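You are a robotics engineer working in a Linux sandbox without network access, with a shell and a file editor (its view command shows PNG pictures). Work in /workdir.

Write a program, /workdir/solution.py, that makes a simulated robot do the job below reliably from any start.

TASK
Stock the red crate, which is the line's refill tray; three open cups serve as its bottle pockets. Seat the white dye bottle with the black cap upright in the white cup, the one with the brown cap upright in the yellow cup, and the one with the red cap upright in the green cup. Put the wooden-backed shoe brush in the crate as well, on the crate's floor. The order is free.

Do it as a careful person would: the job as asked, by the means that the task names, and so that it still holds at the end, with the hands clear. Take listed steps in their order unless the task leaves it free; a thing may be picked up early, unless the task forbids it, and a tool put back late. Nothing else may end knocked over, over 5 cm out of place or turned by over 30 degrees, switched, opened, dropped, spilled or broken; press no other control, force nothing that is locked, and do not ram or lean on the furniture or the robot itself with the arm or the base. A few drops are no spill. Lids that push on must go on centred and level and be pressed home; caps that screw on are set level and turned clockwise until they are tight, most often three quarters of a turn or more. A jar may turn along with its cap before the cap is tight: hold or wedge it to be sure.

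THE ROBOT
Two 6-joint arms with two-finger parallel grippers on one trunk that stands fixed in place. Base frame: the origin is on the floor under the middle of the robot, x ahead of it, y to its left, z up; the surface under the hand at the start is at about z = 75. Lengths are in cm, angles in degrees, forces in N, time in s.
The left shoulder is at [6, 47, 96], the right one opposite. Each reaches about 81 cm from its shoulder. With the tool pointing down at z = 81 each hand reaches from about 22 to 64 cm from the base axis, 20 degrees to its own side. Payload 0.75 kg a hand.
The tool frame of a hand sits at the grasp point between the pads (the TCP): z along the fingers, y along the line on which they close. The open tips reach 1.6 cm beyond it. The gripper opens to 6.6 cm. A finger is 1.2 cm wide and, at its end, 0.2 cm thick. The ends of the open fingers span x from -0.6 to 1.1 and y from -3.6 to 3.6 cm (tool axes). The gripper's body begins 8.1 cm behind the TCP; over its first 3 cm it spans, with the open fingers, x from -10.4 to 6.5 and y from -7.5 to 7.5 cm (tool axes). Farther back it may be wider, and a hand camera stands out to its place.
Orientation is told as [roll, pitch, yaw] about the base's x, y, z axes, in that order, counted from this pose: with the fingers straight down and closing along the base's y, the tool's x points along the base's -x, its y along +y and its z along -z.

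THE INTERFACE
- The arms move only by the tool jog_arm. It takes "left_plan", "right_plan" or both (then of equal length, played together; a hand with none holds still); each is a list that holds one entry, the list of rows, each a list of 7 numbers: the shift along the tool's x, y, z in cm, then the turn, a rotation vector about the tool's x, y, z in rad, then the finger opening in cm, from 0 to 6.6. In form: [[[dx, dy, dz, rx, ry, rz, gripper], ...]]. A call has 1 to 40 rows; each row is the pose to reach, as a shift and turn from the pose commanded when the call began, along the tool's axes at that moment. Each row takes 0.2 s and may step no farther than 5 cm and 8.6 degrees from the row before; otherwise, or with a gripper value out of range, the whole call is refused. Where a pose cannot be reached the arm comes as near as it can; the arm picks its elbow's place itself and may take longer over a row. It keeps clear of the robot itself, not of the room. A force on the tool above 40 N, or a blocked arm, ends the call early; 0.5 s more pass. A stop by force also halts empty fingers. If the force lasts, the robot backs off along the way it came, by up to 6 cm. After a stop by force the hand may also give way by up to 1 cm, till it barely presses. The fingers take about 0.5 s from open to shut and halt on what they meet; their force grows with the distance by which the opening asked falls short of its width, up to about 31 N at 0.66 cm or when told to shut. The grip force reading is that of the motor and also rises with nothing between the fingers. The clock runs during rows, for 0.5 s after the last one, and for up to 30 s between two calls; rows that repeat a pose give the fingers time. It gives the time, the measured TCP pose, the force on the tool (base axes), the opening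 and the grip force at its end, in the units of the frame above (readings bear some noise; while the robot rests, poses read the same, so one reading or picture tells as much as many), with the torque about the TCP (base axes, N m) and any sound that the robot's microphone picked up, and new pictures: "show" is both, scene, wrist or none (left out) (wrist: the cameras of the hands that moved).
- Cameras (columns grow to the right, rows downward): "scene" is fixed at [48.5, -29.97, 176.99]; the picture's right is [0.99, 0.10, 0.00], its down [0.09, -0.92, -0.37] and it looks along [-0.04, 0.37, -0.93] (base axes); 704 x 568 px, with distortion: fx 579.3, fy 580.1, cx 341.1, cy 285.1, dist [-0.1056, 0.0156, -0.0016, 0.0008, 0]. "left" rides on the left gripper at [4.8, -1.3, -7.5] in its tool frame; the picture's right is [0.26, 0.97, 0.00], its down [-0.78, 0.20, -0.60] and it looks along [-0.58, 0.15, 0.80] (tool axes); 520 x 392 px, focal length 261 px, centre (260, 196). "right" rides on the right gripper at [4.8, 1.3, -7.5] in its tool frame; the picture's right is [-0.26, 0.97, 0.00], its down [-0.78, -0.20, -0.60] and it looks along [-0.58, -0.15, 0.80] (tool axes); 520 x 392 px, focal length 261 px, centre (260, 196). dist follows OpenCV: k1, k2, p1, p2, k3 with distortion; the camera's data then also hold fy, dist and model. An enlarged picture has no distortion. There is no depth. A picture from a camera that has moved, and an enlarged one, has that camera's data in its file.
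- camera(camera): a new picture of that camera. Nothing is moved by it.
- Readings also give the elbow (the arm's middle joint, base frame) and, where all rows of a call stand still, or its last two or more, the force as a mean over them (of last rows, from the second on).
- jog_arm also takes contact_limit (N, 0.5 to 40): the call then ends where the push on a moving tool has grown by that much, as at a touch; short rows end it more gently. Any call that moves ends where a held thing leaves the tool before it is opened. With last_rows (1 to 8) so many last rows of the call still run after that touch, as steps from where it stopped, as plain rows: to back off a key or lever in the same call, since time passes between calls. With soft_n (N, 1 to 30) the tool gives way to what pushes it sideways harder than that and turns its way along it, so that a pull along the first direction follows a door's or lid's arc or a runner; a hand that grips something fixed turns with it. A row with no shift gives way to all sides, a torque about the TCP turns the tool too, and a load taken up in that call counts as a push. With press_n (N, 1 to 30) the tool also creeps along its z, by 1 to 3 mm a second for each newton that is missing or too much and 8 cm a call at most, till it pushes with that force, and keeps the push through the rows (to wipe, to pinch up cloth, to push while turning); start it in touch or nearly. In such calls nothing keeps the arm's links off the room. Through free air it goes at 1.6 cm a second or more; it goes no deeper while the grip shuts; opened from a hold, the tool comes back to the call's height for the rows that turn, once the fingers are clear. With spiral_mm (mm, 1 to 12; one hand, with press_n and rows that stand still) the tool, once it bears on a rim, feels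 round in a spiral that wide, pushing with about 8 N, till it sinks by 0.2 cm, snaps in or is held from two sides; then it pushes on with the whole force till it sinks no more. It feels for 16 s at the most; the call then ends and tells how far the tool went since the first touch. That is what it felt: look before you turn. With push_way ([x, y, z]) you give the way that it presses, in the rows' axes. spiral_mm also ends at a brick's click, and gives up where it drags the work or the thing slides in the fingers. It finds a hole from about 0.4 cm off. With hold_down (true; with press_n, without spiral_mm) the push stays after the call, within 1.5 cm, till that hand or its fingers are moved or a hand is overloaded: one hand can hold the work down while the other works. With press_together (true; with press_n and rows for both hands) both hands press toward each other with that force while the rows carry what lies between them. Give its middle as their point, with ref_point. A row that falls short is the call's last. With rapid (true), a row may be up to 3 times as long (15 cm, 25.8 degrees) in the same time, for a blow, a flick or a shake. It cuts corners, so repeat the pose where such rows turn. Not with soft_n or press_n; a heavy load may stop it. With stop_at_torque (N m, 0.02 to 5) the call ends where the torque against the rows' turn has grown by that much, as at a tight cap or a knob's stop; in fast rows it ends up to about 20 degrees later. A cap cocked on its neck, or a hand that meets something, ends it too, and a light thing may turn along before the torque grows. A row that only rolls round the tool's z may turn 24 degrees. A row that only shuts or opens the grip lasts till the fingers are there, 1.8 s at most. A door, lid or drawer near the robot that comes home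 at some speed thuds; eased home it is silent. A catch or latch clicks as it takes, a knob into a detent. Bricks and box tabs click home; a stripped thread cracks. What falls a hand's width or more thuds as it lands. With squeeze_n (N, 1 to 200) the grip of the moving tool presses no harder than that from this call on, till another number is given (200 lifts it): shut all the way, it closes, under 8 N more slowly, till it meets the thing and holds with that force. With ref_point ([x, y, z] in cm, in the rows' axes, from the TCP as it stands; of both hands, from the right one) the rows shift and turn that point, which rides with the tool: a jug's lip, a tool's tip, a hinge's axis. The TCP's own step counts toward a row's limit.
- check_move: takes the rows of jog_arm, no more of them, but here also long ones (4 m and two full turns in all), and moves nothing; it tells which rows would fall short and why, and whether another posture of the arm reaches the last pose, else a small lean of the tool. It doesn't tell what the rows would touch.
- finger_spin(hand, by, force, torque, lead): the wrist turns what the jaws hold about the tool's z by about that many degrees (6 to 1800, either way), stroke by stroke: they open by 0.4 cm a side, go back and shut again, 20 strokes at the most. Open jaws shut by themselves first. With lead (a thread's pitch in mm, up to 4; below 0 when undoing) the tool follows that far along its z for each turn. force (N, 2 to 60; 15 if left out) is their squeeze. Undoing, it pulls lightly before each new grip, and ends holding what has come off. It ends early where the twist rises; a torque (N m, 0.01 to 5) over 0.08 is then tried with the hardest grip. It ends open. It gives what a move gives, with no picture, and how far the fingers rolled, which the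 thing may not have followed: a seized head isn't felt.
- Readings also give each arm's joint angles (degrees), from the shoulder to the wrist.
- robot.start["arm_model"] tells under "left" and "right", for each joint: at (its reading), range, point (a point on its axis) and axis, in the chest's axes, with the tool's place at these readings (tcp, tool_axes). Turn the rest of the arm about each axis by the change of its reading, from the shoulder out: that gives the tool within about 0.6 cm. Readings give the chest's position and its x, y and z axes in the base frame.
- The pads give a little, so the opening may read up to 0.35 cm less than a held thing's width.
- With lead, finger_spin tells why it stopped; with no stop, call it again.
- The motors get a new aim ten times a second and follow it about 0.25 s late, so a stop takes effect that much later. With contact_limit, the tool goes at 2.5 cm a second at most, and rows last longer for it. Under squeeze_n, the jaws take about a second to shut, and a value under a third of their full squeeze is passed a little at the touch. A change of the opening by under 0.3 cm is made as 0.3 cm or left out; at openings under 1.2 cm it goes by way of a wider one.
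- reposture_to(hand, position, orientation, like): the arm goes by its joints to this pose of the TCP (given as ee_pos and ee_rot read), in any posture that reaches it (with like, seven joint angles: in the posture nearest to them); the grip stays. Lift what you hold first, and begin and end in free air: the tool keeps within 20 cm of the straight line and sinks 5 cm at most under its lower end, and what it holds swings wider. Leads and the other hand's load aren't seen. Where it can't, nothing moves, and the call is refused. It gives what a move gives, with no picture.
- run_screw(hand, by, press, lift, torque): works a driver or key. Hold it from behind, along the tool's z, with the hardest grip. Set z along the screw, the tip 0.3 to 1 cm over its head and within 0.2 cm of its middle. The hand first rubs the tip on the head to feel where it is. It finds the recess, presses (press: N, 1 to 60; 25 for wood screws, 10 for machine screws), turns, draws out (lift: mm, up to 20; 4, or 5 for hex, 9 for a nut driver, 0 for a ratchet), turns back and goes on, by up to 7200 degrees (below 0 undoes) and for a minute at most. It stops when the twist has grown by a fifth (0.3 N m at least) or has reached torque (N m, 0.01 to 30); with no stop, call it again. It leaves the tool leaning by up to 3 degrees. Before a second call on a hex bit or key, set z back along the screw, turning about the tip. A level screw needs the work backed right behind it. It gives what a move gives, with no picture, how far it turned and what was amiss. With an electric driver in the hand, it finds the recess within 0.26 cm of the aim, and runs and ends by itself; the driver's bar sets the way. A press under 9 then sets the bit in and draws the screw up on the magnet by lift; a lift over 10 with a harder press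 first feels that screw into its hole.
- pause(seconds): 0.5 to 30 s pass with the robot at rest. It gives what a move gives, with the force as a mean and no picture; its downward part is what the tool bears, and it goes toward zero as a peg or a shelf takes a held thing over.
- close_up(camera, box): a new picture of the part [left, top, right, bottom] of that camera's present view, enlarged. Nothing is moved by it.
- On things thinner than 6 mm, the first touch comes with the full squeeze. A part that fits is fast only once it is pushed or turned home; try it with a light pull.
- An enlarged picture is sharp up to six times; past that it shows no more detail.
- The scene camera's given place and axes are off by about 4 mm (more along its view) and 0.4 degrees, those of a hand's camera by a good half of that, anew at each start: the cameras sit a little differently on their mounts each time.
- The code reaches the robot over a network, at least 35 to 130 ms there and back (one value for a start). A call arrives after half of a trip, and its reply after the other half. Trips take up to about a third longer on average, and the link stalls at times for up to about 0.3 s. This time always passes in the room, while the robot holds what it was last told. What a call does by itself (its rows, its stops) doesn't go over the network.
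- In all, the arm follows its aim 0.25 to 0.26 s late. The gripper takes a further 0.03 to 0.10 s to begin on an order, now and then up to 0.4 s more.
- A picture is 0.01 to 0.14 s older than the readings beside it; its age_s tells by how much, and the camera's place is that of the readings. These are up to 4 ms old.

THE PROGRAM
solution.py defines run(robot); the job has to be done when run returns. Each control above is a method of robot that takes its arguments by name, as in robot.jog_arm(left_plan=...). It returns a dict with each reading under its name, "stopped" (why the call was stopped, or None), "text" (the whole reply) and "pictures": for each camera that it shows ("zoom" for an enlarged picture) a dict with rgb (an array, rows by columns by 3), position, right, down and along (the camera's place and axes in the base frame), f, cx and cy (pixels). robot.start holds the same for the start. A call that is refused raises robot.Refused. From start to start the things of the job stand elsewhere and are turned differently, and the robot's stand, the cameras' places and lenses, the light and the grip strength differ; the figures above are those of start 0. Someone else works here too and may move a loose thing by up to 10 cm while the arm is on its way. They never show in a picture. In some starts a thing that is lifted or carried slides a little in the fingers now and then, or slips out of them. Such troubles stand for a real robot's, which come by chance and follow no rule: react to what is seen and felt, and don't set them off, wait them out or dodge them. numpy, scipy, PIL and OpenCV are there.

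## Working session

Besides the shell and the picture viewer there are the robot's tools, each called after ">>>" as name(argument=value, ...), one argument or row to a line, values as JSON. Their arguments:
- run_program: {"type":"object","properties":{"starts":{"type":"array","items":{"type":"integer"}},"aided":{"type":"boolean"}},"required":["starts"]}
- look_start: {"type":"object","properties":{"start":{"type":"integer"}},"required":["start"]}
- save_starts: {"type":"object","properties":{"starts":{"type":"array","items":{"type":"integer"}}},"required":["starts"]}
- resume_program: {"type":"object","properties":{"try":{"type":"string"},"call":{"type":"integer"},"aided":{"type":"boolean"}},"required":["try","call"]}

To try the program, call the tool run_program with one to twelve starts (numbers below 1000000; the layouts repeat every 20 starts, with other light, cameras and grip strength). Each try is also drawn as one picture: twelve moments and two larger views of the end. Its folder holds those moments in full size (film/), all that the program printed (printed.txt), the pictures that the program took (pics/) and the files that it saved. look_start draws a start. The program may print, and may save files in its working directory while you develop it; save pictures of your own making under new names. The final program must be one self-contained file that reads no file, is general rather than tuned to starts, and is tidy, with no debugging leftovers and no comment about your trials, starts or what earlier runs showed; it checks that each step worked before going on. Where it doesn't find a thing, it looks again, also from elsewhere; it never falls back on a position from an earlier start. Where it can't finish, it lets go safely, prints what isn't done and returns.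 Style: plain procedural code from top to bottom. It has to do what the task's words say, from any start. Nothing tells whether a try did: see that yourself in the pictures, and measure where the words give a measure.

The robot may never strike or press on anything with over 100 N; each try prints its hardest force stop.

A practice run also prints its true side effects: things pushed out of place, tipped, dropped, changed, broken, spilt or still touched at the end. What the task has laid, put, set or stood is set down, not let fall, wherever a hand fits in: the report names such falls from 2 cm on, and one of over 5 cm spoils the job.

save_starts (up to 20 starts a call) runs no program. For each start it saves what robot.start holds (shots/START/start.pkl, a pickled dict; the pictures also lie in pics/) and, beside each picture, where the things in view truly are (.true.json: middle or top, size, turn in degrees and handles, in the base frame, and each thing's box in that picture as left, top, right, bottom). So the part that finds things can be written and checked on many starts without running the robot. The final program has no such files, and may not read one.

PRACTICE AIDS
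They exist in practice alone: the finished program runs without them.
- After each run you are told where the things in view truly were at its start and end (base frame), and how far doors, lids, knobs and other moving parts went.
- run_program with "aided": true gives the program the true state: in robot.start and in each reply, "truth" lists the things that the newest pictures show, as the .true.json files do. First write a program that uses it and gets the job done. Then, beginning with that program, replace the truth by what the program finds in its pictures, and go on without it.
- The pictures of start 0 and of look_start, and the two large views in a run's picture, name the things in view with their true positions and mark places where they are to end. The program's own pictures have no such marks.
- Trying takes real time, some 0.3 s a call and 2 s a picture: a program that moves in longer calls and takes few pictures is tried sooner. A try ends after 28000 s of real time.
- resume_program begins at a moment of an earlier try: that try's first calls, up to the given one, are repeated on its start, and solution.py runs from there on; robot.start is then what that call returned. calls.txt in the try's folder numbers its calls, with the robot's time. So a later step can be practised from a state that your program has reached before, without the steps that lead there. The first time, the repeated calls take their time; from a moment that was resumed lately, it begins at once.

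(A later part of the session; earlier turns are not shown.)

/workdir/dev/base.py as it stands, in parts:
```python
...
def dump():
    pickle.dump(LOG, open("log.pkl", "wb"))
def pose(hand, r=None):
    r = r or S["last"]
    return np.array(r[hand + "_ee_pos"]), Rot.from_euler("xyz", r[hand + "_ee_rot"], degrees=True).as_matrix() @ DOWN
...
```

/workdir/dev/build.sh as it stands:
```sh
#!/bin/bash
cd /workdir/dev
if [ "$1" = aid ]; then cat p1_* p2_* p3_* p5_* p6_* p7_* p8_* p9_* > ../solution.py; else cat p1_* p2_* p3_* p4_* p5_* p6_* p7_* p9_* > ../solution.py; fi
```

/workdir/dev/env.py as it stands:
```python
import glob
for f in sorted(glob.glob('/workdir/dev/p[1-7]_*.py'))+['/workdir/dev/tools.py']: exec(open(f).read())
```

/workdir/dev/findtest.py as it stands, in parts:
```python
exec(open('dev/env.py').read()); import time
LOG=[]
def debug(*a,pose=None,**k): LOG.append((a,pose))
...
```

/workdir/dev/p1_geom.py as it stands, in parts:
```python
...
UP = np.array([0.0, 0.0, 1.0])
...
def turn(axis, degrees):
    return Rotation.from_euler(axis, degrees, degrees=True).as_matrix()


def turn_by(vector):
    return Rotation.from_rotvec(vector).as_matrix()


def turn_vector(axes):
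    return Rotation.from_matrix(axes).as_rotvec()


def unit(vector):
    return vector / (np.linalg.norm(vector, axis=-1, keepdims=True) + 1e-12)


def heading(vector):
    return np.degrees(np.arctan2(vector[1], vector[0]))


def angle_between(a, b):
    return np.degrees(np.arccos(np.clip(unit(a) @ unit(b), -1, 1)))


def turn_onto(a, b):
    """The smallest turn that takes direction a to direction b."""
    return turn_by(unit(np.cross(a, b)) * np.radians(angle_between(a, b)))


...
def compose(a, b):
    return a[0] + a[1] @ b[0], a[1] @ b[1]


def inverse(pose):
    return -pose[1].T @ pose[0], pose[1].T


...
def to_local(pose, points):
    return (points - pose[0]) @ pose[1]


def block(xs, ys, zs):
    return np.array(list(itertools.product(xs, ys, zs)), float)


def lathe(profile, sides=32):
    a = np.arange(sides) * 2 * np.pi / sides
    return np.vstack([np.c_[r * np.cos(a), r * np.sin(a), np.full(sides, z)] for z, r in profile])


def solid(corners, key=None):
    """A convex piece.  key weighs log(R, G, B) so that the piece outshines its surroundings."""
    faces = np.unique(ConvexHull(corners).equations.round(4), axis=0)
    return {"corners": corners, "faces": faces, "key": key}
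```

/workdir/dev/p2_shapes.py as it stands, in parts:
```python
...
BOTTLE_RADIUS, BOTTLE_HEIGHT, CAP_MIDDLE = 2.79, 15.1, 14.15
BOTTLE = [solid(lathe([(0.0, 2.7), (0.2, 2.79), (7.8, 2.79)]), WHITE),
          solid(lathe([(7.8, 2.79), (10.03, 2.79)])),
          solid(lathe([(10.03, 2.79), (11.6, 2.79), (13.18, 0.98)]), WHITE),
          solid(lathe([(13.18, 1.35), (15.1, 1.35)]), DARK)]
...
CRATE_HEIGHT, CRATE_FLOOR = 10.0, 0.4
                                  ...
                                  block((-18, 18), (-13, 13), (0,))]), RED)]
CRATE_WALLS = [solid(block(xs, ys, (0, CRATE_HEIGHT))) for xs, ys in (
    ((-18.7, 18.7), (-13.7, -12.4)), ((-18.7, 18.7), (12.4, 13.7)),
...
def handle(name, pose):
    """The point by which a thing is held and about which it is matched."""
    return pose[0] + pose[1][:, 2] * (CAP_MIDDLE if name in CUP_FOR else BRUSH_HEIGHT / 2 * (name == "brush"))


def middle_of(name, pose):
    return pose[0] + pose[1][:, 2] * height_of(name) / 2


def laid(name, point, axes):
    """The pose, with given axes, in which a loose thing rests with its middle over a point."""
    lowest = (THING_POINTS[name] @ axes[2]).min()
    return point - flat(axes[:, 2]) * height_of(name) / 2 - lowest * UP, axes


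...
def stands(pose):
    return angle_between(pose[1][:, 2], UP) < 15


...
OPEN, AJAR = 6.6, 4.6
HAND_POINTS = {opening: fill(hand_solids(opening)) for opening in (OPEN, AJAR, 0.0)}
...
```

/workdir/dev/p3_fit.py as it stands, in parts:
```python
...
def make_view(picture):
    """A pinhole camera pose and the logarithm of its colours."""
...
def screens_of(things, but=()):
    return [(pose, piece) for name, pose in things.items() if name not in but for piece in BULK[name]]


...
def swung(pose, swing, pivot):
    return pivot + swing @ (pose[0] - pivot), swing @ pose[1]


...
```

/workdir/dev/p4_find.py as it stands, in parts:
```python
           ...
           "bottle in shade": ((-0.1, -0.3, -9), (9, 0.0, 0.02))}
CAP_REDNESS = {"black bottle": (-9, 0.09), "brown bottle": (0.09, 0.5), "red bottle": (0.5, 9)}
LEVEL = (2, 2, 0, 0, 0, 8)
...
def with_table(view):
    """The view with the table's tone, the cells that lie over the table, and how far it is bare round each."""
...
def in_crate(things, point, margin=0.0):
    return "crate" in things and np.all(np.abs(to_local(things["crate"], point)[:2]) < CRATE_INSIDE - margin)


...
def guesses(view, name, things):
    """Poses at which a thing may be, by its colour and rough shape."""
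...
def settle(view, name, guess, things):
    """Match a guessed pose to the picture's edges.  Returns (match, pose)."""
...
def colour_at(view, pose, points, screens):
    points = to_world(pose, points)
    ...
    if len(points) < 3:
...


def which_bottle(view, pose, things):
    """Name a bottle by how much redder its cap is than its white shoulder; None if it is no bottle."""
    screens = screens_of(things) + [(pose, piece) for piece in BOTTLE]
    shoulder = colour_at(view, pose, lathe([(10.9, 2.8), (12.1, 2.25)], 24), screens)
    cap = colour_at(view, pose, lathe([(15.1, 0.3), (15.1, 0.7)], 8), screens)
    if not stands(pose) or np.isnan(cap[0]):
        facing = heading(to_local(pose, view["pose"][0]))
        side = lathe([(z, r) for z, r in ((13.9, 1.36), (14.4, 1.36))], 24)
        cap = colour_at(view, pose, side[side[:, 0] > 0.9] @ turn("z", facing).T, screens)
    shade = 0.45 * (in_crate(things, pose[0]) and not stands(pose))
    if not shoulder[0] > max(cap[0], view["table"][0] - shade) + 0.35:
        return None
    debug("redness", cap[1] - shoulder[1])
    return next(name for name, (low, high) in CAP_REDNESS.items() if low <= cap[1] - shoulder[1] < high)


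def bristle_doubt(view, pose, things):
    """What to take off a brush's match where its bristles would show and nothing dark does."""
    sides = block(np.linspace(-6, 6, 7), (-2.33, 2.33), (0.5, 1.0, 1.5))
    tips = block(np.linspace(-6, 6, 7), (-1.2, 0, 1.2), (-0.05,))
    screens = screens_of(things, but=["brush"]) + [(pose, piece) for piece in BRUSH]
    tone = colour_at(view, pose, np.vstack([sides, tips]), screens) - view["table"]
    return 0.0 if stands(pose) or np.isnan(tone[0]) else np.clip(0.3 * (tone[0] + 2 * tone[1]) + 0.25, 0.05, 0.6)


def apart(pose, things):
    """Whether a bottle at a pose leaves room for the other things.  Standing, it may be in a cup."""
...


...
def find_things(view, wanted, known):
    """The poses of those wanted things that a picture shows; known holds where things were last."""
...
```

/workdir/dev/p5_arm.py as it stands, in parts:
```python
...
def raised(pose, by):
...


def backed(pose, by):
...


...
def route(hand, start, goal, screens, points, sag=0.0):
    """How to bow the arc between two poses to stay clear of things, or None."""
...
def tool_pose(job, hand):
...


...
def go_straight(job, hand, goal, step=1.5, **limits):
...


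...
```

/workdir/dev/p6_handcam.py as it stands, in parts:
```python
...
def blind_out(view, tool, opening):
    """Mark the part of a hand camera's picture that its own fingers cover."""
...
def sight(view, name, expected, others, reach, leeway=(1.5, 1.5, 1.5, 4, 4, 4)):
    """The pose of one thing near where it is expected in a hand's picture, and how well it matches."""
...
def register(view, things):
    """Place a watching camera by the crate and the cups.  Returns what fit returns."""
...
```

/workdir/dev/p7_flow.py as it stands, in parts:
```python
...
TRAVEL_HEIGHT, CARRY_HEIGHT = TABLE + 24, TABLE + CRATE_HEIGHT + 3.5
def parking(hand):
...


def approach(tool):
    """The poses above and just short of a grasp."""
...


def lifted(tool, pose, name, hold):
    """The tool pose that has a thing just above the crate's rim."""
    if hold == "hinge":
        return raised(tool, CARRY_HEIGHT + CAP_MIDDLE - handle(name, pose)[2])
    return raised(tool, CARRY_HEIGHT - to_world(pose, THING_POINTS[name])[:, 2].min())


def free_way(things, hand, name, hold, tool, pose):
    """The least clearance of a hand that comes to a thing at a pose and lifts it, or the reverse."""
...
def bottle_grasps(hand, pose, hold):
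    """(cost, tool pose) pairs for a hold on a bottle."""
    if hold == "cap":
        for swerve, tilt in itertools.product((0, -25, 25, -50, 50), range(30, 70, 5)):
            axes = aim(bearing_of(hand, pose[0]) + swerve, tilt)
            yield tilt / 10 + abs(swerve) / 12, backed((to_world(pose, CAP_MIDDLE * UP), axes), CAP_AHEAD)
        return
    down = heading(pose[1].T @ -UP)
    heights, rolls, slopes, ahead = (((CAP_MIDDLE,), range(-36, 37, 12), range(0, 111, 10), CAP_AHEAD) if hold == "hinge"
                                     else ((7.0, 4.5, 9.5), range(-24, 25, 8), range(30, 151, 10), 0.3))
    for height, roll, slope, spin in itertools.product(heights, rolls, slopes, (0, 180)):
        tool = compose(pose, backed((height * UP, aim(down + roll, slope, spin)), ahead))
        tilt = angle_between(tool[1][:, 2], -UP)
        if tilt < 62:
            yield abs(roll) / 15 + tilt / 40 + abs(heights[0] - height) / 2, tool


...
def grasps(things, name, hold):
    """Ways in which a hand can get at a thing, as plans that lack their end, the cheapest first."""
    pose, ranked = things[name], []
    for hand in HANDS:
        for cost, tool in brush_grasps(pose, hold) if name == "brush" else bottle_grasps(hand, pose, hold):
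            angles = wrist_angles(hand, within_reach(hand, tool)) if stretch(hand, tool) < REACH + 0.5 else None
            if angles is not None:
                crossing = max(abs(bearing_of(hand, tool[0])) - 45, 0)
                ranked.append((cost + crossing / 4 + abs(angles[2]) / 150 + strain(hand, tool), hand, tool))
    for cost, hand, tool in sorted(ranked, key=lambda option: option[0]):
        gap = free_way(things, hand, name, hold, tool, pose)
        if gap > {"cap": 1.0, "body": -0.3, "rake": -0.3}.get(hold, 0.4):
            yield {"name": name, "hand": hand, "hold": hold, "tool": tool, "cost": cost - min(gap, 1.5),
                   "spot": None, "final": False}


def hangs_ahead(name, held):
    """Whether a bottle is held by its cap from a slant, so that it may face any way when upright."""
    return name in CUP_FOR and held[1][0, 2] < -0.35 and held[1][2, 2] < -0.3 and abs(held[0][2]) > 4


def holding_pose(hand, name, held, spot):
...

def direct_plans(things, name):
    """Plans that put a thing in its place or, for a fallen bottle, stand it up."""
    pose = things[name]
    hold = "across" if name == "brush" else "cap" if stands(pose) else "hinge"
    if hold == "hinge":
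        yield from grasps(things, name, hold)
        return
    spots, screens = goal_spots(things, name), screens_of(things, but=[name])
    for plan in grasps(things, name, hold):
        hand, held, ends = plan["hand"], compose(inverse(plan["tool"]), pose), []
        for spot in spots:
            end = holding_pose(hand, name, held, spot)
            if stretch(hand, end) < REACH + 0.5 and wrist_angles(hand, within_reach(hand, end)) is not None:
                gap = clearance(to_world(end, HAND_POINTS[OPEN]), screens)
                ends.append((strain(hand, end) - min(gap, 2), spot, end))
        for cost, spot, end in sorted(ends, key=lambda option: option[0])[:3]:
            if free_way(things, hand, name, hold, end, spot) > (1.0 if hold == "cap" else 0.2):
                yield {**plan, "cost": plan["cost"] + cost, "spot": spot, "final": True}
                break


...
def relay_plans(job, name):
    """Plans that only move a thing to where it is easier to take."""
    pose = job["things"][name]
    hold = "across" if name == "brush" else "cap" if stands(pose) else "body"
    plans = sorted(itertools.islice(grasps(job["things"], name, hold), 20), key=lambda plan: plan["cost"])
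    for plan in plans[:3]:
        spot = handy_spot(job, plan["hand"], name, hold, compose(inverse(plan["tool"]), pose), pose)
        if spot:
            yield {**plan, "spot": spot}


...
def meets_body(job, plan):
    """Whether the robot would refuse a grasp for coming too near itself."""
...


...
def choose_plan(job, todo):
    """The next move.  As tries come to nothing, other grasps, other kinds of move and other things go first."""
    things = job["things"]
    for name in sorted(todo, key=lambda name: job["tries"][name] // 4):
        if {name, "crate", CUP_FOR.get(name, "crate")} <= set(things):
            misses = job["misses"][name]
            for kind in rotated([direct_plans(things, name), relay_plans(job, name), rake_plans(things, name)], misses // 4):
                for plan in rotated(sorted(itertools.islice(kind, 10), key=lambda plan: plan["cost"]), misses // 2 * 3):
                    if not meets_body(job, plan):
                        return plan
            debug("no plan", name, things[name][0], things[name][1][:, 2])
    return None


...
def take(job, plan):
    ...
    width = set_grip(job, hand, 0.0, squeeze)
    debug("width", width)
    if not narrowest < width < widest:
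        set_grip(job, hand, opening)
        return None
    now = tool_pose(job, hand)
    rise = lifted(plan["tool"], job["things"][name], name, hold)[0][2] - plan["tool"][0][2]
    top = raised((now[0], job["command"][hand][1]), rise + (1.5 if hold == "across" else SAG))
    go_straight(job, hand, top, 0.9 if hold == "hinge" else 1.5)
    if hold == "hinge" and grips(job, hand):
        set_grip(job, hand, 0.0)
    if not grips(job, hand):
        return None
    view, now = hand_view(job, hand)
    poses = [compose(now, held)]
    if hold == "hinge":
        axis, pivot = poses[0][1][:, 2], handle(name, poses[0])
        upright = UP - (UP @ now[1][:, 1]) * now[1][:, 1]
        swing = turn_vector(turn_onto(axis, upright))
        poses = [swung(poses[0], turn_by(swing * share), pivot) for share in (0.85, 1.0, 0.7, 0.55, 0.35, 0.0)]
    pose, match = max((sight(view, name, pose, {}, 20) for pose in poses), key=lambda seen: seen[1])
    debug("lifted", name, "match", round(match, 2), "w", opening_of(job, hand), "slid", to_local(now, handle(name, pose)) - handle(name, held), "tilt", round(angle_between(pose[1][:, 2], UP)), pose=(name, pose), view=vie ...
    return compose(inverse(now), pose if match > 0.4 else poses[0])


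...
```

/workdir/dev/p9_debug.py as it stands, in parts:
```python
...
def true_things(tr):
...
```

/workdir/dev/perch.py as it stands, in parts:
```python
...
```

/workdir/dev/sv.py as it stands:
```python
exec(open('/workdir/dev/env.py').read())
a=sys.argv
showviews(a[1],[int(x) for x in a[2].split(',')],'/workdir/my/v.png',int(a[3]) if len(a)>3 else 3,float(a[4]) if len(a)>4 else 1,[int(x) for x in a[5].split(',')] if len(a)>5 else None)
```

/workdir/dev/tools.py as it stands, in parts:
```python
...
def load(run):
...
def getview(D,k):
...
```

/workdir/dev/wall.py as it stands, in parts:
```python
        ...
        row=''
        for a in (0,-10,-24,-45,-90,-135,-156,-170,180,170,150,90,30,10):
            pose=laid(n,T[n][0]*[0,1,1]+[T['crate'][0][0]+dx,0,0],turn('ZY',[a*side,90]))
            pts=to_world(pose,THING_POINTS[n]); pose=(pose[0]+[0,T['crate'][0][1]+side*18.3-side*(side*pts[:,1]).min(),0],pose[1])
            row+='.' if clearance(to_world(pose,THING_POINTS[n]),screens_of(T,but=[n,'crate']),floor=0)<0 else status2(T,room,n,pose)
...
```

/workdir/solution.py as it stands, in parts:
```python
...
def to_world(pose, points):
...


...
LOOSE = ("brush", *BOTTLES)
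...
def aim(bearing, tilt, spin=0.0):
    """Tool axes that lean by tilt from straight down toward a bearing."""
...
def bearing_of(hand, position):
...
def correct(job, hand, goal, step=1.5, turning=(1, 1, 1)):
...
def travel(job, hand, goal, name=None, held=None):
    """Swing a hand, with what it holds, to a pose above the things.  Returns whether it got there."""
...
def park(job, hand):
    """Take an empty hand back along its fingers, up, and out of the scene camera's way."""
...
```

```bash
cd /workdir; python3 - <<'E'
p='/workdir/dev/p2_shapes.py'; s=open(p).read()
old=s[s.index("CRATE_WALLS = "):s.index("CUPS = ")]
new='''CRATE_WALLS = [solid(np.vstack([block((-x - 0.65, x + 0.65), (y - 0.6, y + 0.65), (9.4, CRATE_HEIGHT)),
                                block((-x, x), (y - 0.6, y), (0,))]) @ turn("z", angle))
               for x, y, angle in ((18, 13, 0), (13, 18, 90), (18, 13, 180), (13, 18, 270))]
'''
s=s.replace(old,new); open(p,'w').write(s)

p='/workdir/dev/p7_flow.py'; s=open(p).read()
s=s.replace('''def lifted(tool, pose, name, hold):
    """The tool pose that has a thing just above the crate's rim."""
    if hold == "hinge":
        return raised(tool, CARRY_HEIGHT + CAP_MIDDLE - handle(name, pose)[2])
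''','''def unrolled(tool, pose):
    """The tool pose, swung about a line above a fallen bottle till the fingers close level."""
    across = np.cross(UP, pose[1][:, 2])
    return swung(tool, turn_onto(tool[1][:, 1], across * np.sign(across @ tool[1][:, 1])), backed(tool, 5)[0])


def lifted(tool, pose, name, hold):
    """The tool pose that has a thing just above the crate's rim."""
    if hold == "hinge":
        return raised(unrolled(tool, pose), CARRY_HEIGHT + CAP_MIDDLE - handle(name, pose)[2])
''')
s=s.replace('''    go_straight(job, hand, top, 0.9 if hold == "hinge" else 1.5)
''','''    if hold == "hinge":
        top = unrolled(top, compose(now, held))
        go_straight(job, hand, raised(top, min(6 - rise, 0)), 0.9)
    go_straight(job, hand, top, 0.9 if hold == "hinge" else 1.5)
''')
old=s[s.index("    for cost, hand, tool in sorted(ranked"):s.index("def hangs_ahead")]
new='''    for cost, hand, tool in sorted(ranked, key=lambda option: option[0]):
        gap = free_way(things, hand, name, hold, tool, pose)
        plan = {"name": name, "hand": hand, "hold": hold, "tool": tool, "cost": cost - min(gap, 1.5),
                "spot": None, "final": False}
        if gap > {"cap": 1.0, "rake": -0.3}.get(hold, 0.4):
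            yield plan
        elif gap > -0.3 and hold in ("hinge", "body"):
            tight.append({**plan, "cost": cost + 6 - 6 * gap})
    yield from sorted(tight, key=lambda plan: plan["cost"])


'''
s=s.replace(old,new).replace("    pose, ranked = things[name], []\n","    pose, ranked, tight = things[name], [], []\n")
s=s.replace('''    plans = sorted(itertools.islice(grasps(job["things"], name, hold), 20), key=lambda plan: plan["cost"])
    for plan in plans[:3]:
''','''    for plan in itertools.islice(filter(lambda plan: can_begin(job, plan), grasps(job["things"], name, hold)), 3):
''')
s=s.replace("(7.0, 4.5, 9.5)","(7.0, 4.5, 9.5, 2.5)")
s=s.replace('''def direct_plans(''','''def can_begin(job, plan):
    """Whether there is a way from the hand's parking place to just above a grasp."""
    hand = plan["hand"]
    return route(hand, parking(hand), approach(plan["tool"])[0], screens_of(job["things"]), HAND_POINTS[OPEN]) is not None


def direct_plans(''')
s=s.replace("if not meets_body(job, plan):","if can_begin(job, plan) and not meets_body(job, plan):")
open(p,'w').write(s)
E
sed -i 's/side\*18.3/side*18.02/; s/for a in (0,-10,-24,-45,-90,-135,-156,-170,180,170,150,90,30,10)/for a in (0,-5,-10,-17,-24,-45,-90,-135,-156,-163,-170,-175,180,175,150,90,5)/' dev/wall.py
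(timeout 550 python3 dev/wall.py brown_bottle 0 3 7 & timeout 550 python3 dev/wall.py red_bottle 0 3 13; wait)
```

```text
0 brown bottle DDDRRRRRRRDDDDDDD | DDDRRRRRRRDDDDDDD | DDDRRRRRRRDDDDDDD 33s
3 brown bottle DDDRRRRRRRDDDDDDD | DDDRRRRRRRDDDDDDD | DDDDRRRRRRDDDDDDD 34s
7 brown bottle DDDRRRRRRRDDDDDDD | DDDRRRRRRRDDDDDDD | DDDRRRRRRRDDDDDDD 37s
0 red bottle DDDRDRRRRRDDDDDDD | DDDRRRRRRRDDDDDDD | DDRRRRRRRRDDDDDDD 32s
3 red bottle DDDRRRRRRRDDDDDDD | DDDRRRRRRRDDDDDDD | DDDDRRRRRRDDDDDDD 38s
13 red bottle DDDRRRRRRRDDDDDDD | DDDRRRRRRRDDDDDDD | DDRRRRRRRRDDDDDDD 39s
```

```bash
cd /workdir; cat > /tmp/hv.py <<'E'
exec(open('dev/env.py').read())
D=load('25/26'); C=D['calls']; st=C[0][2]
def debug(*a,**k):
    if a[0] in('redness','why'): print('   ',*a)
for k in map(int,sys.argv[1:]):
    c=C[k]; cam=c[1]['camera']; view=make_view(c[2]['pictures'][cam])
    sc=[x for x in C[:k+1] if x[1].get('camera')=='scene'][-1]; T=true_things(sc[2]['truth']); T.pop('black bottle',None)
    if cam!='scene':
        mount=compose(inverse(tool_pose({'reading':st},cam)),make_view(st['pictures'][cam])['pose']); blind_out(view,compose(view['pose'],inverse(mount)),6.6)
        _,m,view=register(view,T)
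    view=with_table(view); n='black bottle'
    true=laid(n,np.array([54.0,27.2,75]),turn('ZY',[-24,90]))
    G=guesses(view,n,T); g=min(G,key=lambda g:np.linalg.norm(handle(n,g)-handle(n,true))+np.linalg.norm(g[0]-true[0]))
    m,p=settle(view,n,g,T); m2,p2=settle(view,n,true,T)
    print(k,cam,'table',view['table'],'guess',middle_of(n,g)-middle_of(n,true),round(heading(g[1][:,2])),round(m,2),which_bottle(view,p,T),'truth',round(m2,2),which_bottle(view,p2,T),'apart',apart(p2,T),list(find_things(view,[n],T)))
E
python3 /tmp/hv.py 53 56 76 110 149 186 146
```

```text
53 scene table [4.23 0.25 0.15] guess [-0.26  0.06  0.  ] -20 0.96 None truth 1.0 None apart True []
56 left table [4.39 0.25 0.15] guess [0.54 0.46 0.  ] -20 0.92 None truth 0.92 None apart True []
76 left table [4.38 0.25 0.15] guess [0.14 0.86 0.  ] -20 0.94 None truth 0.93 None apart True []
    redness 0.055243134
    redness 0.06616855
    redness 0.055243134
110 left table [4.38 0.25 0.15] guess [0.94 0.46 0.  ] -20 0.92 black bottle truth 0.92 black bottle apart True ['black bottle']
149 left table [4.37 0.25 0.15] guess [0.94 0.46 0.  ] -20 0.9 None truth 0.9 None apart True []
186 left table [4.4  0.25 0.15] guess [0.94 0.46 0.  ] -20 0.92 None truth 0.9 None apart True []
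146 scene table [4.24 0.25 0.15] guess [-0.26  0.06  0.  ] -20 1.0 None truth 1.0 None apart True []
```

```bash
cd /workdir; python3 - <<'E'
p='/workdir/dev/p4_find.py'; s=open(p).read()
old=s[s.index("def which_bottle"):s.index("def bristle_doubt")]
new='''def which_bottle(view, pose, things):
    """Name a bottle by how much redder than its white its cap is, or its like-coloured band; or None."""
    screens, camera = screens_of(things) + [(pose, piece) for piece in BOTTLE], to_local(pose, view["pose"][0])
    shoulder, top = lathe([(10.9, 2.8), (12.1, 2.25)], 24), lathe([(15.1, 0.3), (15.1, 0.7)], 8)
    rings = (lathe([(z, radius) for z in heights], 24) for radius, heights in
             ((1.36, (13.9, 14.4)), (2.8, (8.5, 9.3)), (2.8, (1, 3, 5, 7, 10.8))))
    cap, band, body = (ring[unit(ring[:, :2]) @ unit(camera[:2]) > 0.66] for ring in rings)
    darkest = view["table"][0] - 0.45 * (in_crate(things, pose[0]) and not stands(pose))
    for pair in ((shoulder, top), (shoulder, cap), (body, band)) if stands(pose) else ((body, band), (shoulder, cap)):
        white, dyed = (colour_at(view, pose, points, screens) for points in pair)
        if white[0] > dyed[0] + 0.35 and white[0] > darkest + 0.35:
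            debug("redness", dyed[1] - white[1])
            return next(name for name, most in CAP_REDNESS.items() if dyed[1] - white[1] < most)
    return None


'''
s=s.replace(old,new)
s=s.replace('''CAP_REDNESS = {"black bottle": (-9, 0.09), "brown bottle": (0.09, 0.5), "red bottle": (0.5, 9)}''','''CAP_REDNESS = {"black bottle": 0.1, "brown bottle": 0.45, "red bottle": np.inf}''')
open(p,'w').write(s)
E
python3 /tmp/hv.py 53 56 76 110 149 186 146 | grep -v redness; cat > /tmp/collect.py <<'E'
exec(open('dev/env.py').read())
S=[]
for run in sys.argv[2:]:
    D=load(run); r,s=run.split('/'); ks=sorted({int(l.split()[0]) for l in open(f'runs/{int(r):03d}_start{s}/out.txt') if 'found crate' in l}); last=None
    for k in ks:
        c=D['calls'][k]
        if c[1].get('camera')!='scene': continue
        key=[tuple(np.round(t['centre'])) for t in c[2]['truth'] if 'bottle' in t['name']]
        if key==last: continue
        last=key
        reading=[x[2] for x in D['calls'][:k+1] if 'left_elbow' in x[2] and 'right_elbow' in x[2]][-1]
        S.append((run,k,c[2]['pictures']['scene'],c[2]['truth'],{a:b for a,b in reading.items() if a not in('pictures','truth')}))
print(len(S)); pickle.dump(S[:30],open(sys.argv[1],'wb'))
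E
python3 /tmp/collect.py my/surveys3.pkl 25/26 25/23 25/27; ls -la my/*.pkl
sed -i "s#^S=pickle.*known={};#S=sum([pickle.load(open(f,'rb')) for f in sorted(glob.glob('my/surveys*.pkl'))],[]); known={};#; s#^S=S\[:45\].*#S=S[:60] if sys.argv[1]=='a' else S[60:]#" dev/perch.py
time (timeout 550 python3 dev/perch.py a > /tmp/pa.txt 2>&1 & timeout 550 python3 dev/perch.py b > /tmp/pb.txt 2>&1; wait); cat /tmp/pa.txt /tmp/pb.txt
```

```text
53 scene table [4.23 0.25 0.15] guess [-0.26  0.06  0.  ] -20 0.96 black bottle truth 1.0 black bottle apart True ['black bottle']
56 left table [4.39 0.25 0.15] guess [0.54 0.46 0.  ] -20 0.92 black bottle truth 0.92 black bottle apart True ['black bottle']
76 left table [4.38 0.25 0.15] guess [0.14 0.86 0.  ] -20 0.94 black bottle truth 0.93 black bottle apart True ['black bottle']
110 left table [4.38 0.25 0.15] guess [0.94 0.46 0.  ] -20 0.92 black bottle truth 0.92 black bottle apart True ['black bottle']
149 left table [4.37 0.25 0.15] guess [0.94 0.46 0.  ] -20 0.9 black bottle truth 0.9 black bottle apart True ['black bottle']
186 left table [4.4  0.25 0.15] guess [0.94 0.46 0.  ] -20 0.92 black bottle truth 0.9 black bottle apart True ['black bottle']
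146 scene table [4.24 0.25 0.15] guess [-0.26  0.06  0.  ] -20 1.0 black bottle truth 1.0 black bottle apart True ['black bottle']
30
-rw-r--r-- 1 agent agent 72226007 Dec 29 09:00 my/surveys.pkl
-rw-r--r-- 1 agent agent 37314165 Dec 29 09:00 my/surveys2.pkl
-rw-r--r-- 1 agent agent 36107584 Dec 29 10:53 my/surveys3.pkl
23/23 53 bla MISSING([53.6, 25.7, 77.8])
23/23 187 bro MISSING([45.6, 14.2, 78.3])
23/32 72 bla MISSING([43.6, 49.6, 82.4])
23/32 96 bla MISSING([42.8, 50.2, 82.4])
23/32 456 bro MISSING([50.4, 13.0, 78.5])
17/7 84 bro MISSING([43.2, 35.2, 82.4])
black bottle [-0.02 -0.02 -0.01 -0.    0.01]
brown bottle [0.16 0.19 0.24 0.29 0.32]
red bottle [0.71 0.86 0.9  0.96 1.  ]
24/23 53 bla MISSING([53.4, 25.7, 77.8])
24/27 132 bro MISSING([50.9, -9.1, 78.5])
24/27 168 bro MISSING([51.8, -9.5, 78.5])
25/26 73 bro MISSING([61.3, 29.6, 81.5])
25/27 69 bla MISSING([28.4, 9.1, 82.4])
black bottle [-0.03 -0.02 -0.01 -0.    0.  ]
brown bottle [0.14 0.16 0.21 0.27 0.31]
red bottle [0.71 0.86 0.9  0.96 1.01]
real	3m48.092s
user	7m14.557s
sys	0m1.701s
```

```bash
cd /workdir; cat > dev/e12.py <<'E'

_carry_out = carry_out
def shove(job, hand, start, move):
    job["grip"][hand] = 0.0
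    a = (start, aim(bearing_of(hand, start), 10) if start[2] > 85 else aim(0, 8) @ turn("x", 12 if hand == "right" else -12))
    travel(job, hand, (start * [1, 1, 0] + 100 * UP, a[1]))
    correct(job, hand, raised(a, 3), 2.0); correct(job, hand, a)
    c = job["command"][hand]
    go_straight(job, hand, (c[0] + move, c[1]), 0.6)
    go_straight(job, hand, raised(job["command"][hand], 10), 2.0)
    park(job, hand)
def carry_out(job, plan):
    name, hand = plan["name"], plan["hand"]
    stage = job.setdefault("stage", dict.fromkeys(LOOSE, 0)); pose = job["things"][name]
    if name in ("brown bottle", "red bottle") and stage[name] < 2:
        stage[name] += 1
        if stands(pose):
            way = np.array([-1.0 if hand == "left" else 1.0, 0, 0])
            shove(job, hand, pose[0] + 15.2 * UP - 4 * way, 7.5 * way)
        else:
            side = 1.0 if hand == "left" else -1.0; mid = to_world(pose, 6 * UP)
            gap = abs(mid[1] - job["things"]["crate"][0][1]) - 20.8
            shove(job, hand, mid + [0, side * 5.5, 1.4], np.array([0, -side * (gap + 2.7), 0]))
        debug("PUSH", name)
        return
    return _carry_out(job, plan)
E
cat dev/p[1-7]_* dev/e12.py dev/p9_* > solution.py; python3 -c "import ast;ast.parse(open('solution.py').read())"
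```

```text
(no output)
```

>>> run_program(
  starts=[26,23,31],
  aided=true,
)

```text
start 26: the program ran to its end; ended at 350 s after 185 calls; force stops 0; side effects: none; picture: runs/026_start26/film.png
truly, at the start (base frame, cm): black dye bottle middle [46.0, 31.0, 82.4], turned -90.0 degrees; mix cup top [60.0, 16.0, 75.8], turned -90.0 degrees; brown dye bottle middle [59.0, 31.0, 82.4], turned -90.0 degrees; mixed cup top [60.0, 5.0, 75.8], turned -90.0 degrees; red dye bottle middle [43.0, -21.0, 82.4], turned -90.0 degrees; dirty cup top [60.0, -6.0, 75.8], turned -90.0 degrees; shoe brush middle [60.0, -22.0, 76.9], turned 0.0 degrees; reject crate middle [54.0, 5.0, 80.0], turned -90.0 degrees; red dye bottle cap middle [43.0, -21.0, 89.2], turned -90.0 degrees; black dye bottle cap middle [46.0, 31.0, 89.2], turned -90.0 degrees; brown dye bottle cap middle [59.0, 31.0, 89.2], turned -90.0 degrees; used glue cup middle [60.0, -6.0, 79.4], turned -90.0 degrees; batch cup middle [60.0, 5.0, 79.9], turned -90.0 degrees; mixing cup middle [60.0, 16.0, 79.9], turned -90.0 degrees
truly, at the end (base frame, cm): black dye bottle middle [60.6, 18.2, 83.2], turned -101.0 degrees; mix cup top [60.8, 18.5, 75.8], turned -91.0 degrees; brown dye bottle middle [60.7, 7.3, 83.2], turned -125.0 degrees; red dye bottle middle [60.1, -3.0, 83.2], turned -59.0 degrees; dirty cup top [60.3, -3.5, 75.8], turned -91.0 degrees; shoe brush middle [49.2, -0.6, 77.3], turned 90.0 degrees; reject crate middle [54.6, 7.6, 80.0], turned -91.0 degrees; outsole middle [50.3, -48.0, 78.6], turned -86.0 degrees; outsole middle [50.3, -47.0, 77.3], turned -90.0 degrees
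Done: the three bottles stand in their cups and the brush lies in the crate.

start 23: the program ran to its end; ended at 392 s after 204 calls; force stops 0; side effects: none; picture: runs/026_start23/film.png
truly, at the start (base frame, cm): black dye bottle middle [36.0, 31.0, 82.4], turned -90.0 degrees; mix cup top [50.0, 16.0, 75.8], turned -90.0 degrees; brown dye bottle middle [49.0, 31.0, 82.4], turned -90.0 degrees; mixed cup top [50.0, 5.0, 75.8], turned -90.0 degrees; red dye bottle middle [33.0, -21.0, 82.4], turned -90.0 degrees; dirty cup top [50.0, -6.0, 75.8], turned -90.0 degrees; shoe brush middle [50.0, -22.0, 76.9], turned 0.0 degrees; reject crate middle [44.0, 5.0, 80.0], turned -90.0 degrees; red dye bottle cap middle [33.0, -21.0, 89.2], turned -90.0 degrees; black dye bottle cap middle [36.0, 31.0, 89.2], turned -90.0 degrees; brown dye bottle cap middle [49.0, 31.0, 89.2], turned -90.0 degrees; used glue cup middle [50.0, -6.0, 79.4], turned -90.0 degrees; batch cup middle [50.0, 5.0, 79.9], turned -90.0 degrees; mixing cup middle [50.0, 16.0, 79.9], turned -90.0 degrees
truly, at the end (base frame, cm): black dye bottle middle [51.1, 17.3, 83.2], turned -94.0 degrees; brown dye bottle middle [51.0, 6.4, 83.2], turned -118.0 degrees; mixed cup top [51.0, 6.7, 75.8], turned -93.0 degrees; red dye bottle middle [50.8, -4.3, 83.2], turned -78.0 degrees; dirty cup top [50.5, -4.3, 75.8], turned -93.0 degrees; shoe brush middle [39.4, 0.8, 77.3], turned 86.0 degrees; reject crate middle [45.0, 7.0, 80.0], turned -93.0 degrees; outsole middle [40.4, -48.0, 78.6], turned -86.0 degrees; outsole middle [40.4, -47.0, 77.3], turned -90.0 degrees; pattern board middle [46.0, -51.0, 75.8], turned -88.0 degrees; outsole middle [52.3, -50.9, 78.6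], turned -79.0 degrees; outsole middle [52.4, -50.0, 77.3], turned -82.0 degrees
Done: the three bottles stand in their cups and the brush lies in the crate.

start 31: the program ran to its end; ended at 396 s after 209 calls; force stops 0; side effects: none; picture: runs/026_start31/film.png
truly, at the start (base frame, cm): black dye bottle middle [41.0, 31.0, 82.4], turned -90.0 degrees; mix cup top [55.0, 16.0, 75.8], turned -90.0 degrees; brown dye bottle middle [54.0, 31.0, 82.4], turned -90.0 degrees; mixed cup top [55.0, 5.0, 75.8], turned -90.0 degrees; red dye bottle middle [38.0, -21.0, 82.4], turned -90.0 degrees; dirty cup top [55.0, -6.0, 75.8], turned -90.0 degrees; shoe brush middle [55.0, -22.0, 76.9], turned 0.0 degrees; reject crate middle [49.0, 5.0, 80.0], turned -90.0 degrees; red dye bottle cap middle [38.0, -21.0, 89.2], turned -90.0 degrees; brown dye bottle cap middle [54.0, 31.0, 89.2], turned -90.0 degrees; mixing cup middle [55.0, 16.0, 79.9], turned -90.0 degrees; used glue cup middle [55.0, -6.0, 79.4], turned -90.0 degrees; batch cup middle [55.0, 5.0, 79.9], turned -90.0 degrees
truly, at the end (base frame, cm): black dye bottle middle [59.2, 16.6, 83.2], turned -98.0 degrees; brown dye bottle middle [59.5, 5.5, 83.2], turned -138.0 degrees; red dye bottle middle [59.3, -5.4, 83.2], turned -34.0 degrees; dirty cup top [59.1, -5.6, 75.8], turned -90.0 degrees; shoe brush middle [48.0, -2.7, 77.3], turned 90.0 degrees; reject crate middle [53.1, 5.4, 80.0], turned -90.0 degrees; outsole middle [45.4, -48.0, 78.6], turned -86.0 degrees; outsole middle [45.4, -47.0, 77.3], turned -90.0 degrees; pattern board middle [51.0, -51.0, 75.8], turned -88.0 degrees
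Done: the three bottles stand in their cups and the brush lies in the crate.
```

```bash
cd /workdir; bash dev/build.sh; cat > dev/cratemove.py <<'E'
exec(open('dev/env.py').read())
for run in sys.argv[1:]:
    D=load(run); r,s=run.split('/'); last=None; ev=[]
    for k,c in enumerate(D['calls']):
        for t in c[2].get('truth') or []:
            if t['name']=='reject crate':
                v=np.array([*t['centre'][:2],t['yaw']/4])
                if last is None or np.abs(v-last).max()>0.35:
                    if last is not None: ev.append((k,f"   CRATE moved {(v-last)[:2].round(1)}"))
                    last=v
    ev+=[(int(l.split()[0]),l[:130].rstrip()) for l in open(f'runs/{int(r):03d}_start{s}/out.txt') if re.search('PUSH|plan .* (hinge|body)|STOP|SHORT|lifted.*tilt [1-9][0-9]|MISS',l)]
    print('==',run); [print(k,l) for k,l in sorted(ev)]
E
python3 dev/cratemove.py 26/26 26/23 26/31
```

```text
== 26/26
76 76 141s PUSH brown bottle
84 84 160s PUSH brown bottle
124 124 234s PUSH red bottle
130    CRATE moved [0.6 2.6]
133 133 257s PUSH red bottle
135 135 257s plan red bottle hinge -0.08 right [ 29.22  59.85  78.71 -15.23   3.3  -38.82] None
148 148 284s lifted red bottle match 0.99 w 2.59 slid [0.08 0.2  0.04] tilt 16 | off [-0.8  0.1 -0.5] ax [1.7 4.4] v38
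== 26/23
72 72 149s PUSH brown bottle
80 80 171s PUSH brown bottle
82 82 171s plan brown bottle hinge -1.37 left [-30.38  25.56  78.74   0.    -0.    19.86] None
145 145 286s PUSH red bottle
151    CRATE moved [1. 2.]
154 154 310s PUSH red bottle
156 156 310s plan red bottle hinge -0.78 right [ 34.11  50.99  78.74   0.     0.   -43.57] None
169 169 335s STOP stopped in row 8 (right hand): the held thing left the tool; the commanded pose is now the measured one
== 26/31
74 74 138s PUSH brown bottle
80    CRATE moved [ 2.1 -2.2]
83 83 160s PUSH brown bottle
85 85 160s plan brown bottle hinge -0.56 left [-34.89  37.49  78.74  -0.     0.    36.79] None
121 121 227s SHORT n: row 4 (row 4: the arm can't take that pose from this posture; short by 1.5 cm and 0.0 degrees)
145 145 278s PUSH red bottle
151    CRATE moved [2.  2.6]
154 154 301s PUSH red bottle
156 156 301s plan red bottle hinge -1.06 right [ 29.72  54.86  78.74  -0.    -0.   -40.09] None
169 169 328s lifted red bottle match 0.65 w 2.61 slid [-0.8  -0.25 -0.07] tilt 17 | off [-3.8  1.2  0.1] ax [ 5.5 19.5] v41
185 185 363s SHORT n: row 3 (row 3: the arm can't take that pose from this posture; short by 0.7 cm and 2.0 degrees)
```

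```bash
cd /workdir; sed -n '/^156 301s plan/,/^182 /p' runs/026_start31/out.txt | grep -v "found.*cup\|redness" | cut -c1-170 | head -24; grep -h "lifted.*bottle" runs/02[3-6]*/out.txt | awk '{print $7}' | sort -n | tr '\n' ' '; python3 dev/sv.py 26/31 40,41 2 1.5
```

```text
156 301s plan red bottle hinge -1.06 right [ 29.72  54.86  78.74  -0.    -0.   -40.09] None
156 301s travel right [ 53.65 -19.8   99.  ] (0, 0)
160 312s take red bottle 3.0 match 0.97 error [-0.19  0.01  7.11] | off [-0.  -0.6 -0.1] ax [-0.  -0.3] v38
162 314s take red bottle 0.2 match 0.61 error [ 0.54 -0.3   3.46] | off [-0.1 -0.7 -0.4] ax [-0.3 -1.5] v39
164 315s take red bottle 0 match 0.92 error [-0.04  0.04  0.2 ] | off [-0.1 -0.8 -0.4] ax [-0.2 -1.1] v40
165 319s width 2.7
169 328s lifted red bottle match 0.65 w 2.61 slid [-0.8  -0.25 -0.07] tilt 17 | off [-3.8  1.2  0.1] ax [ 5.5 19.5] v41
169 328s let go red bottle [ 45.6 -26.4  75. ]
169 328s travel right [ 44.47 -26.89 104.28] (0, 0)
171 336s set down red bottle 5.0 [-0.22 -0.26  6.72]
172 338s set down red bottle 1.5 [0.06 0.17 1.57]
173 340s set down red bottle -0.8 [0.39 0.37 0.28]
175 343s travel right [ 24.13 -55.45 110.  ] (0, 0)
177 346s found crate 0.88 | off [ 0.1 -0.1 -0. ] ax [-0. -0.]
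177 346s found brown bottle 1.0 0 | off [0.2 0.  0. ] ax [0. 0.]
177 346s found black bottle 1.0 0 | off [ 0.3 -0.   0. ] ax [-0. -0.]
177 346s found red bottle 1.0 0 | off [ 0.1  0.1 -0. ] ax [ 0. -0.]
177 346s found brush 0.88 | off [ 0.4  0.4 -0. ] ax [-0. -0.]
178 346s plan red bottle cap 1.5 right [ 27.35  47.66  89.76 -50.    -0.    -0.  ] (array([59.21, -5.5 , 75.8 ]), 0)
178 346s travel left [ 43.16   4.41 100.22] (0, 0)
180 356s register {'crate': 0.0, 'white cup': 1.0, 'yellow cup': 0.89, 'green cup': 1.0} v42
180 356s travel right [ 43.57 -27.57  99.  ] (0, 0)
184 362s take red bottle 3.0 match 1.0 error [-1.05  0.06  7.05] | off [ 0.  -0.4  0.3] ax [-2.5  0.1] v43
185 363s SHORT n: row 3 (row 3: the arm can't take that pose from this posture; short by 0.7 cm and 2.0 degrees)
0.5 0.59 0.65 0.75 0.78 0.78 0.85 0.85 0.87 0.87 0.87 0.88 0.89 0.91 0.91 0.92 0.93 0.94 0.94 0.94 0.94 0.95 0.95 0.95 0.95 0.95 0.95 0.95 0.95 0.95 0.95 0.96 0.96 0.96 0.96 0.96 0.96 0.96 0.96 0.96 0.96 0.96 0.96 0.96 0.96 0.96 0.96 0.96 0.97 0.97 0.97 0.97 0.97 0.97 0.97 0.97 0.97 0.97 0.97 0.97 0.97 0.97 0.97 0.98 0.98 0.98 0.98 0.98 0.98 0.98 0.98 0.98 0.98 0.98 0.98 0.98 0.99 0.99 0.99 0.99 0.99 0.99 0.99 0.99 0.99 0.99 1.0 1.0 1.0 1.0 
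```

View /workdir/my/v.png

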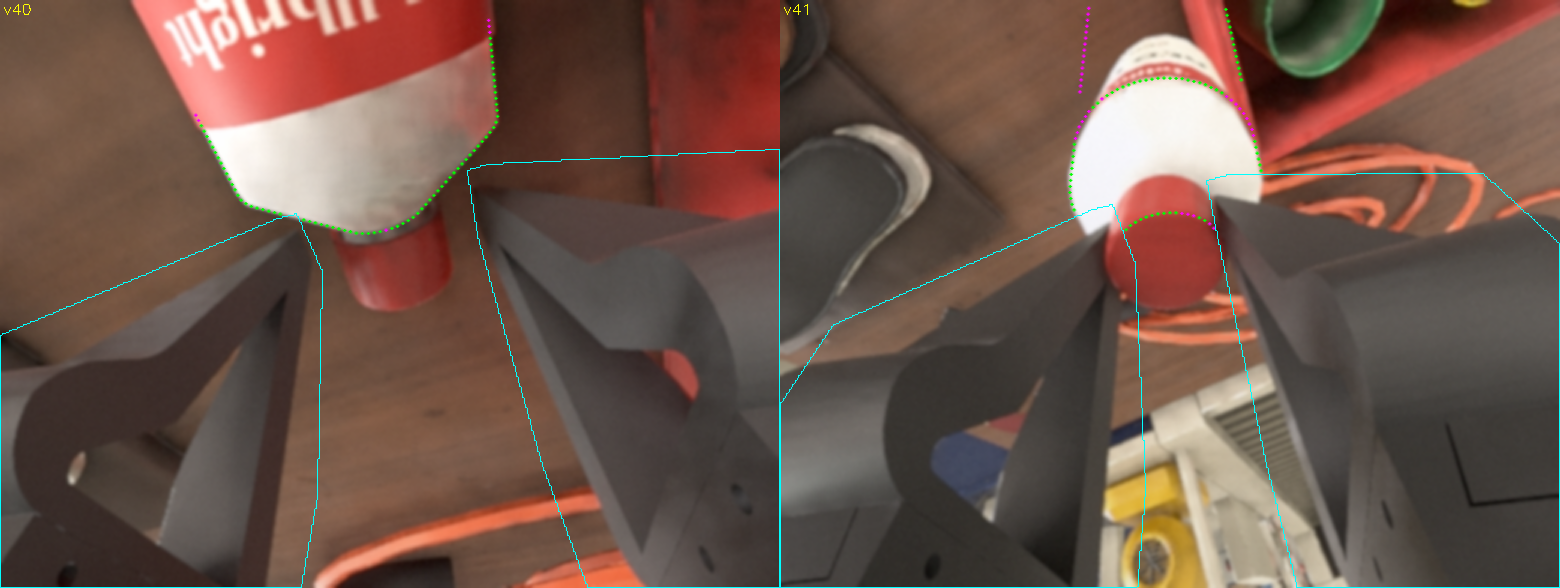

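```bash
cd /workdir; cat > /tmp/a.py <<'E'
exec(open('dev/env.py').read())
for d in sorted(glob.glob('runs/02[3-6]_*/out.txt')):
    run=f"{int(d[5:8])}/{d.split('start')[1].split('/')[0]}"; L=open(d).read().split('\n'); hold=None; D=None
    for i,l in enumerate(L):
        if ' plan ' in l and 'no plan' not in l: hold='hinge' if 'hinge' in l else None
        if ' take ' in l: prev=int(l.split(' v')[-1])
        if ' lifted ' in l and hold:
            try: D=D or load(run)
            except Exception: break
            view,v=getview(D,int(l.split(' v')[-1])); pv,p=getview(D,prev); name=v['name']; now=view['tool']
            pose0=compose(now,compose(inverse(pv['tool']),p['things'][name])); axis,pivot=pose0[1][:,2],handle(name,pose0)
            upright=UP-(UP@now[1][:,1])*now[1][:,1]; swing=turn_vector(turn_onto(axis,upright))
            T=true_things(D['calls'][v['n']][2]['truth']); tt=angle_between(T[name][1][:,2],UP) if name in T else -1
            out=[]
            for sh in (1.1,1.0,0.92,0.85,0.7):
                q,m=sight(view,name,swung(pose0,turn_by(swing*sh),pivot),{},20); out.append(f"{m:.2f}/{angle_between(q[1][:,2],T[name][1][:,2]) if name in T else -1:.0f}")
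            print(run,l.split()[0],name[:3],f'true tilt {tt:.0f}',' '.join(out))
E
python3 /tmp/a.py
```

```text
23/23 104 bla true tilt 83 0.12/92 0.12/83 0.04/76 0.07/67 0.08/55
23/23 135 bla true tilt 19 0.96/5 0.98/5 0.98/5 0.84/5 0.44/22
23/23 158 bro true tilt 5 0.43/7 0.78/5 0.77/5 0.63/7 0.42/28
23/23 274 red true tilt 4 0.90/1 0.88/2 0.56/16 0.50/17 0.38/31
23/23 360 bro true tilt 7 0.96/5 0.94/5 0.66/8 0.61/12 0.36/26
23/26 78 bla true tilt 2 0.57/13 0.98/2 0.98/2 0.44/13 0.38/31
23/26 208 red true tilt 22 0.99/4 0.99/5 0.80/10 0.60/17 0.30/33
23/30 70 bla true tilt 1 0.48/10 0.85/2 0.87/2 0.46/13 0.34/26
23/30 138 bro true tilt 66 0.00/72 0.00/63 0.00/56 0.06/50 0.04/36
23/30 166 bro true tilt 1 0.56/6 0.96/1 0.94/1 0.53/15 0.39/26
23/32 385 bla true tilt 3 0.91/4 0.89/3 0.49/8 0.38/17 0.39/29
24/23 73 bla true tilt 86 0.15/95 0.05/86 0.04/79 0.06/71 0.14/57
24/23 96 bla true tilt 21 0.40/19 0.49/18 0.52/21 0.50/24 0.44/30
24/23 149 bro true tilt 6 0.43/8 0.78/4 0.77/5 0.33/13 0.22/29
24/26 83 bla true tilt 15 0.91/1 0.91/1 0.90/1 0.43/17 0.42/32Traceback (most recent call last):
  File "/tmp/a.py", line 6, in <module>
    if ' take ' in l: prev=int(l.split(' v')[-1])
                           ~~~^^^^^^^^^^^^^^^^^^^
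ValueError: invalid literal for int() with base 10: "167 331s SHORT n: row 4 (row 4: the arm can't take that pose from this posture; short by 1.3 cm and 0.0 degrees)"
```

```bash
cd /workdir; python3 - <<'E'
p='/workdir/dev/p7_flow.py'; s=open(p).read()
old=s[s.index("        upright = UP - (UP @ now"):s.index("    pose, match = max((sight(view, name, pose, {}, 20)")]
new='''        across = now[1][:, 1]
        swings = [turn_vector(turn_onto(axis, UP - part * across[2] * across)) for part in (1, 0.5, 0)]
        poses = [swung(poses[0], turn_by(swing * share), pivot)
                 for swing in swings for share in (1.0, 1.07, *np.arange(0.93, 0, -0.07), 0.0)]
'''
s=s.replace(old,new); open(p,'w').write(s)
E
python3 - <<'E'
s=open('/tmp/a.py').read()
s=s.replace("if ' take ' in l: prev","if ' take ' in l and 'match' in l: prev")
old=s[s.index("            out=[]"):s.index("            print(run")]
new='''            across=now[1][:,1]; out=[]; t0=time.time()
            for part in (1,0.5,0):
                swing=turn_vector(turn_onto(axis,UP-part*across[2]*across))
                q,m=max((sight(view,name,swung(pose0,turn_by(swing*sh),pivot),{},20) for sh in (1.0,1.07,*np.arange(0.93,0,-0.07),0.0)),key=lambda x:x[1]); out.append(f"{m:.2f}/{angle_between(q[1][:,2],T[name][1][:,2]) if name in T else -1:.0f}")
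            out.append(f'{time.time()-t0:.1f}s')
'''
open('/tmp/a.py','w').write("import time\n"+s.replace(old,new))
E
python3 /tmp/a.py
```

```text
23/23 104 bla true tilt 83 0.86/2 0.87/2 0.87/2 1.6s
23/23 135 bla true tilt 19 0.98/5 0.57/10 0.38/25 1.6s
23/23 158 bro true tilt 5 0.78/5 0.78/5 0.79/5 1.6s
23/23 274 red true tilt 4 0.89/1 0.87/2 0.91/2 1.4s
23/23 360 bro true tilt 7 0.96/5 0.96/5 0.95/5 1.7s
23/26 78 bla true tilt 2 0.98/2 0.98/2 0.98/2 1.5s
23/26 208 red true tilt 22 0.99/5 0.99/4 0.45/92 1.8s
23/30 70 bla true tilt 1 0.87/2 0.86/2 0.87/2 1.6s
23/30 138 bro true tilt 66 0.88/3 0.86/3 0.85/3 1.4s
23/30 166 bro true tilt 1 0.96/1 0.96/1 0.95/1 1.7s
23/32 385 bla true tilt 3 0.94/4 0.94/4 0.91/3 1.8s
24/23 73 bla true tilt 86 0.87/3 0.88/2 0.88/2 1.9s
24/23 96 bla true tilt 21 0.55/22 0.94/5 0.36/20 1.7s
24/23 149 bro true tilt 6 0.78/4 0.77/4 0.77/5 1.6s
24/26 83 bla true tilt 15 0.91/1 0.91/1 0.55/15 1.4s
24/26 200 red true tilt 21 1.00/3 1.00/3 0.40/21 1.6s
24/27 72 bla true tilt 5 0.97/3 0.97/3 0.97/3 1.5s
24/32 72 bla true tilt 6 0.96/3 0.97/3 0.99/3 1.6s
24/32 124 bro true tilt 16 0.98/4 0.99/5 0.45/21 1.6s
25/23 57 bla true tilt 4 0.96/5 0.95/5 0.95/5 1.6s
25/23 122 bro true tilt 13 0.99/4 0.96/4 0.96/4 1.7s
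25/23 182 red true tilt 9 0.96/2 0.96/2 0.96/2 1.6s
25/26 97 bro true tilt 23 1.00/2 0.63/7 0.47/18 1.8s
25/26 207 red true tilt 12 0.99/5 0.98/4 0.99/4 1.9s
25/27 61 bla true tilt 3 0.97/2 0.99/2 0.98/2 1.8s
25/27 143 bro true tilt 5 0.97/3 0.97/3 0.97/3 1.7s
26/23 101 bro true tilt 8 0.96/5 0.97/5 0.97/5 1.5s
26/26 148 red true tilt 15 1.00/4 1.00/4 0.50/17 1.8s
26/31 98 bro true tilt 8 0.97/2 0.97/2 0.97/2 1.8s
26/31 169 red true tilt 15 0.98/1 0.98/1 0.49/26 1.7s
```

```bash
cd /workdir; sed -i 's/turn("x", 12 if hand == "right" else -12)/turn("x", -33 if hand == "right" else 33)/; s/mid + \[0, side \* 5.5, 1.4\], np.array(\[0, -side \* (gap + 2.7), 0\])/mid + [0, side * 6.5, 1.6], np.array([0, -side * (gap + 3.0), 0])/' dev/e12.py; cat dev/p[1-7]_* dev/e12.py dev/p9_* > solution.py; python3 -c "import ast;ast.parse(open('solution.py').read())"
```

```text
(no output)
```

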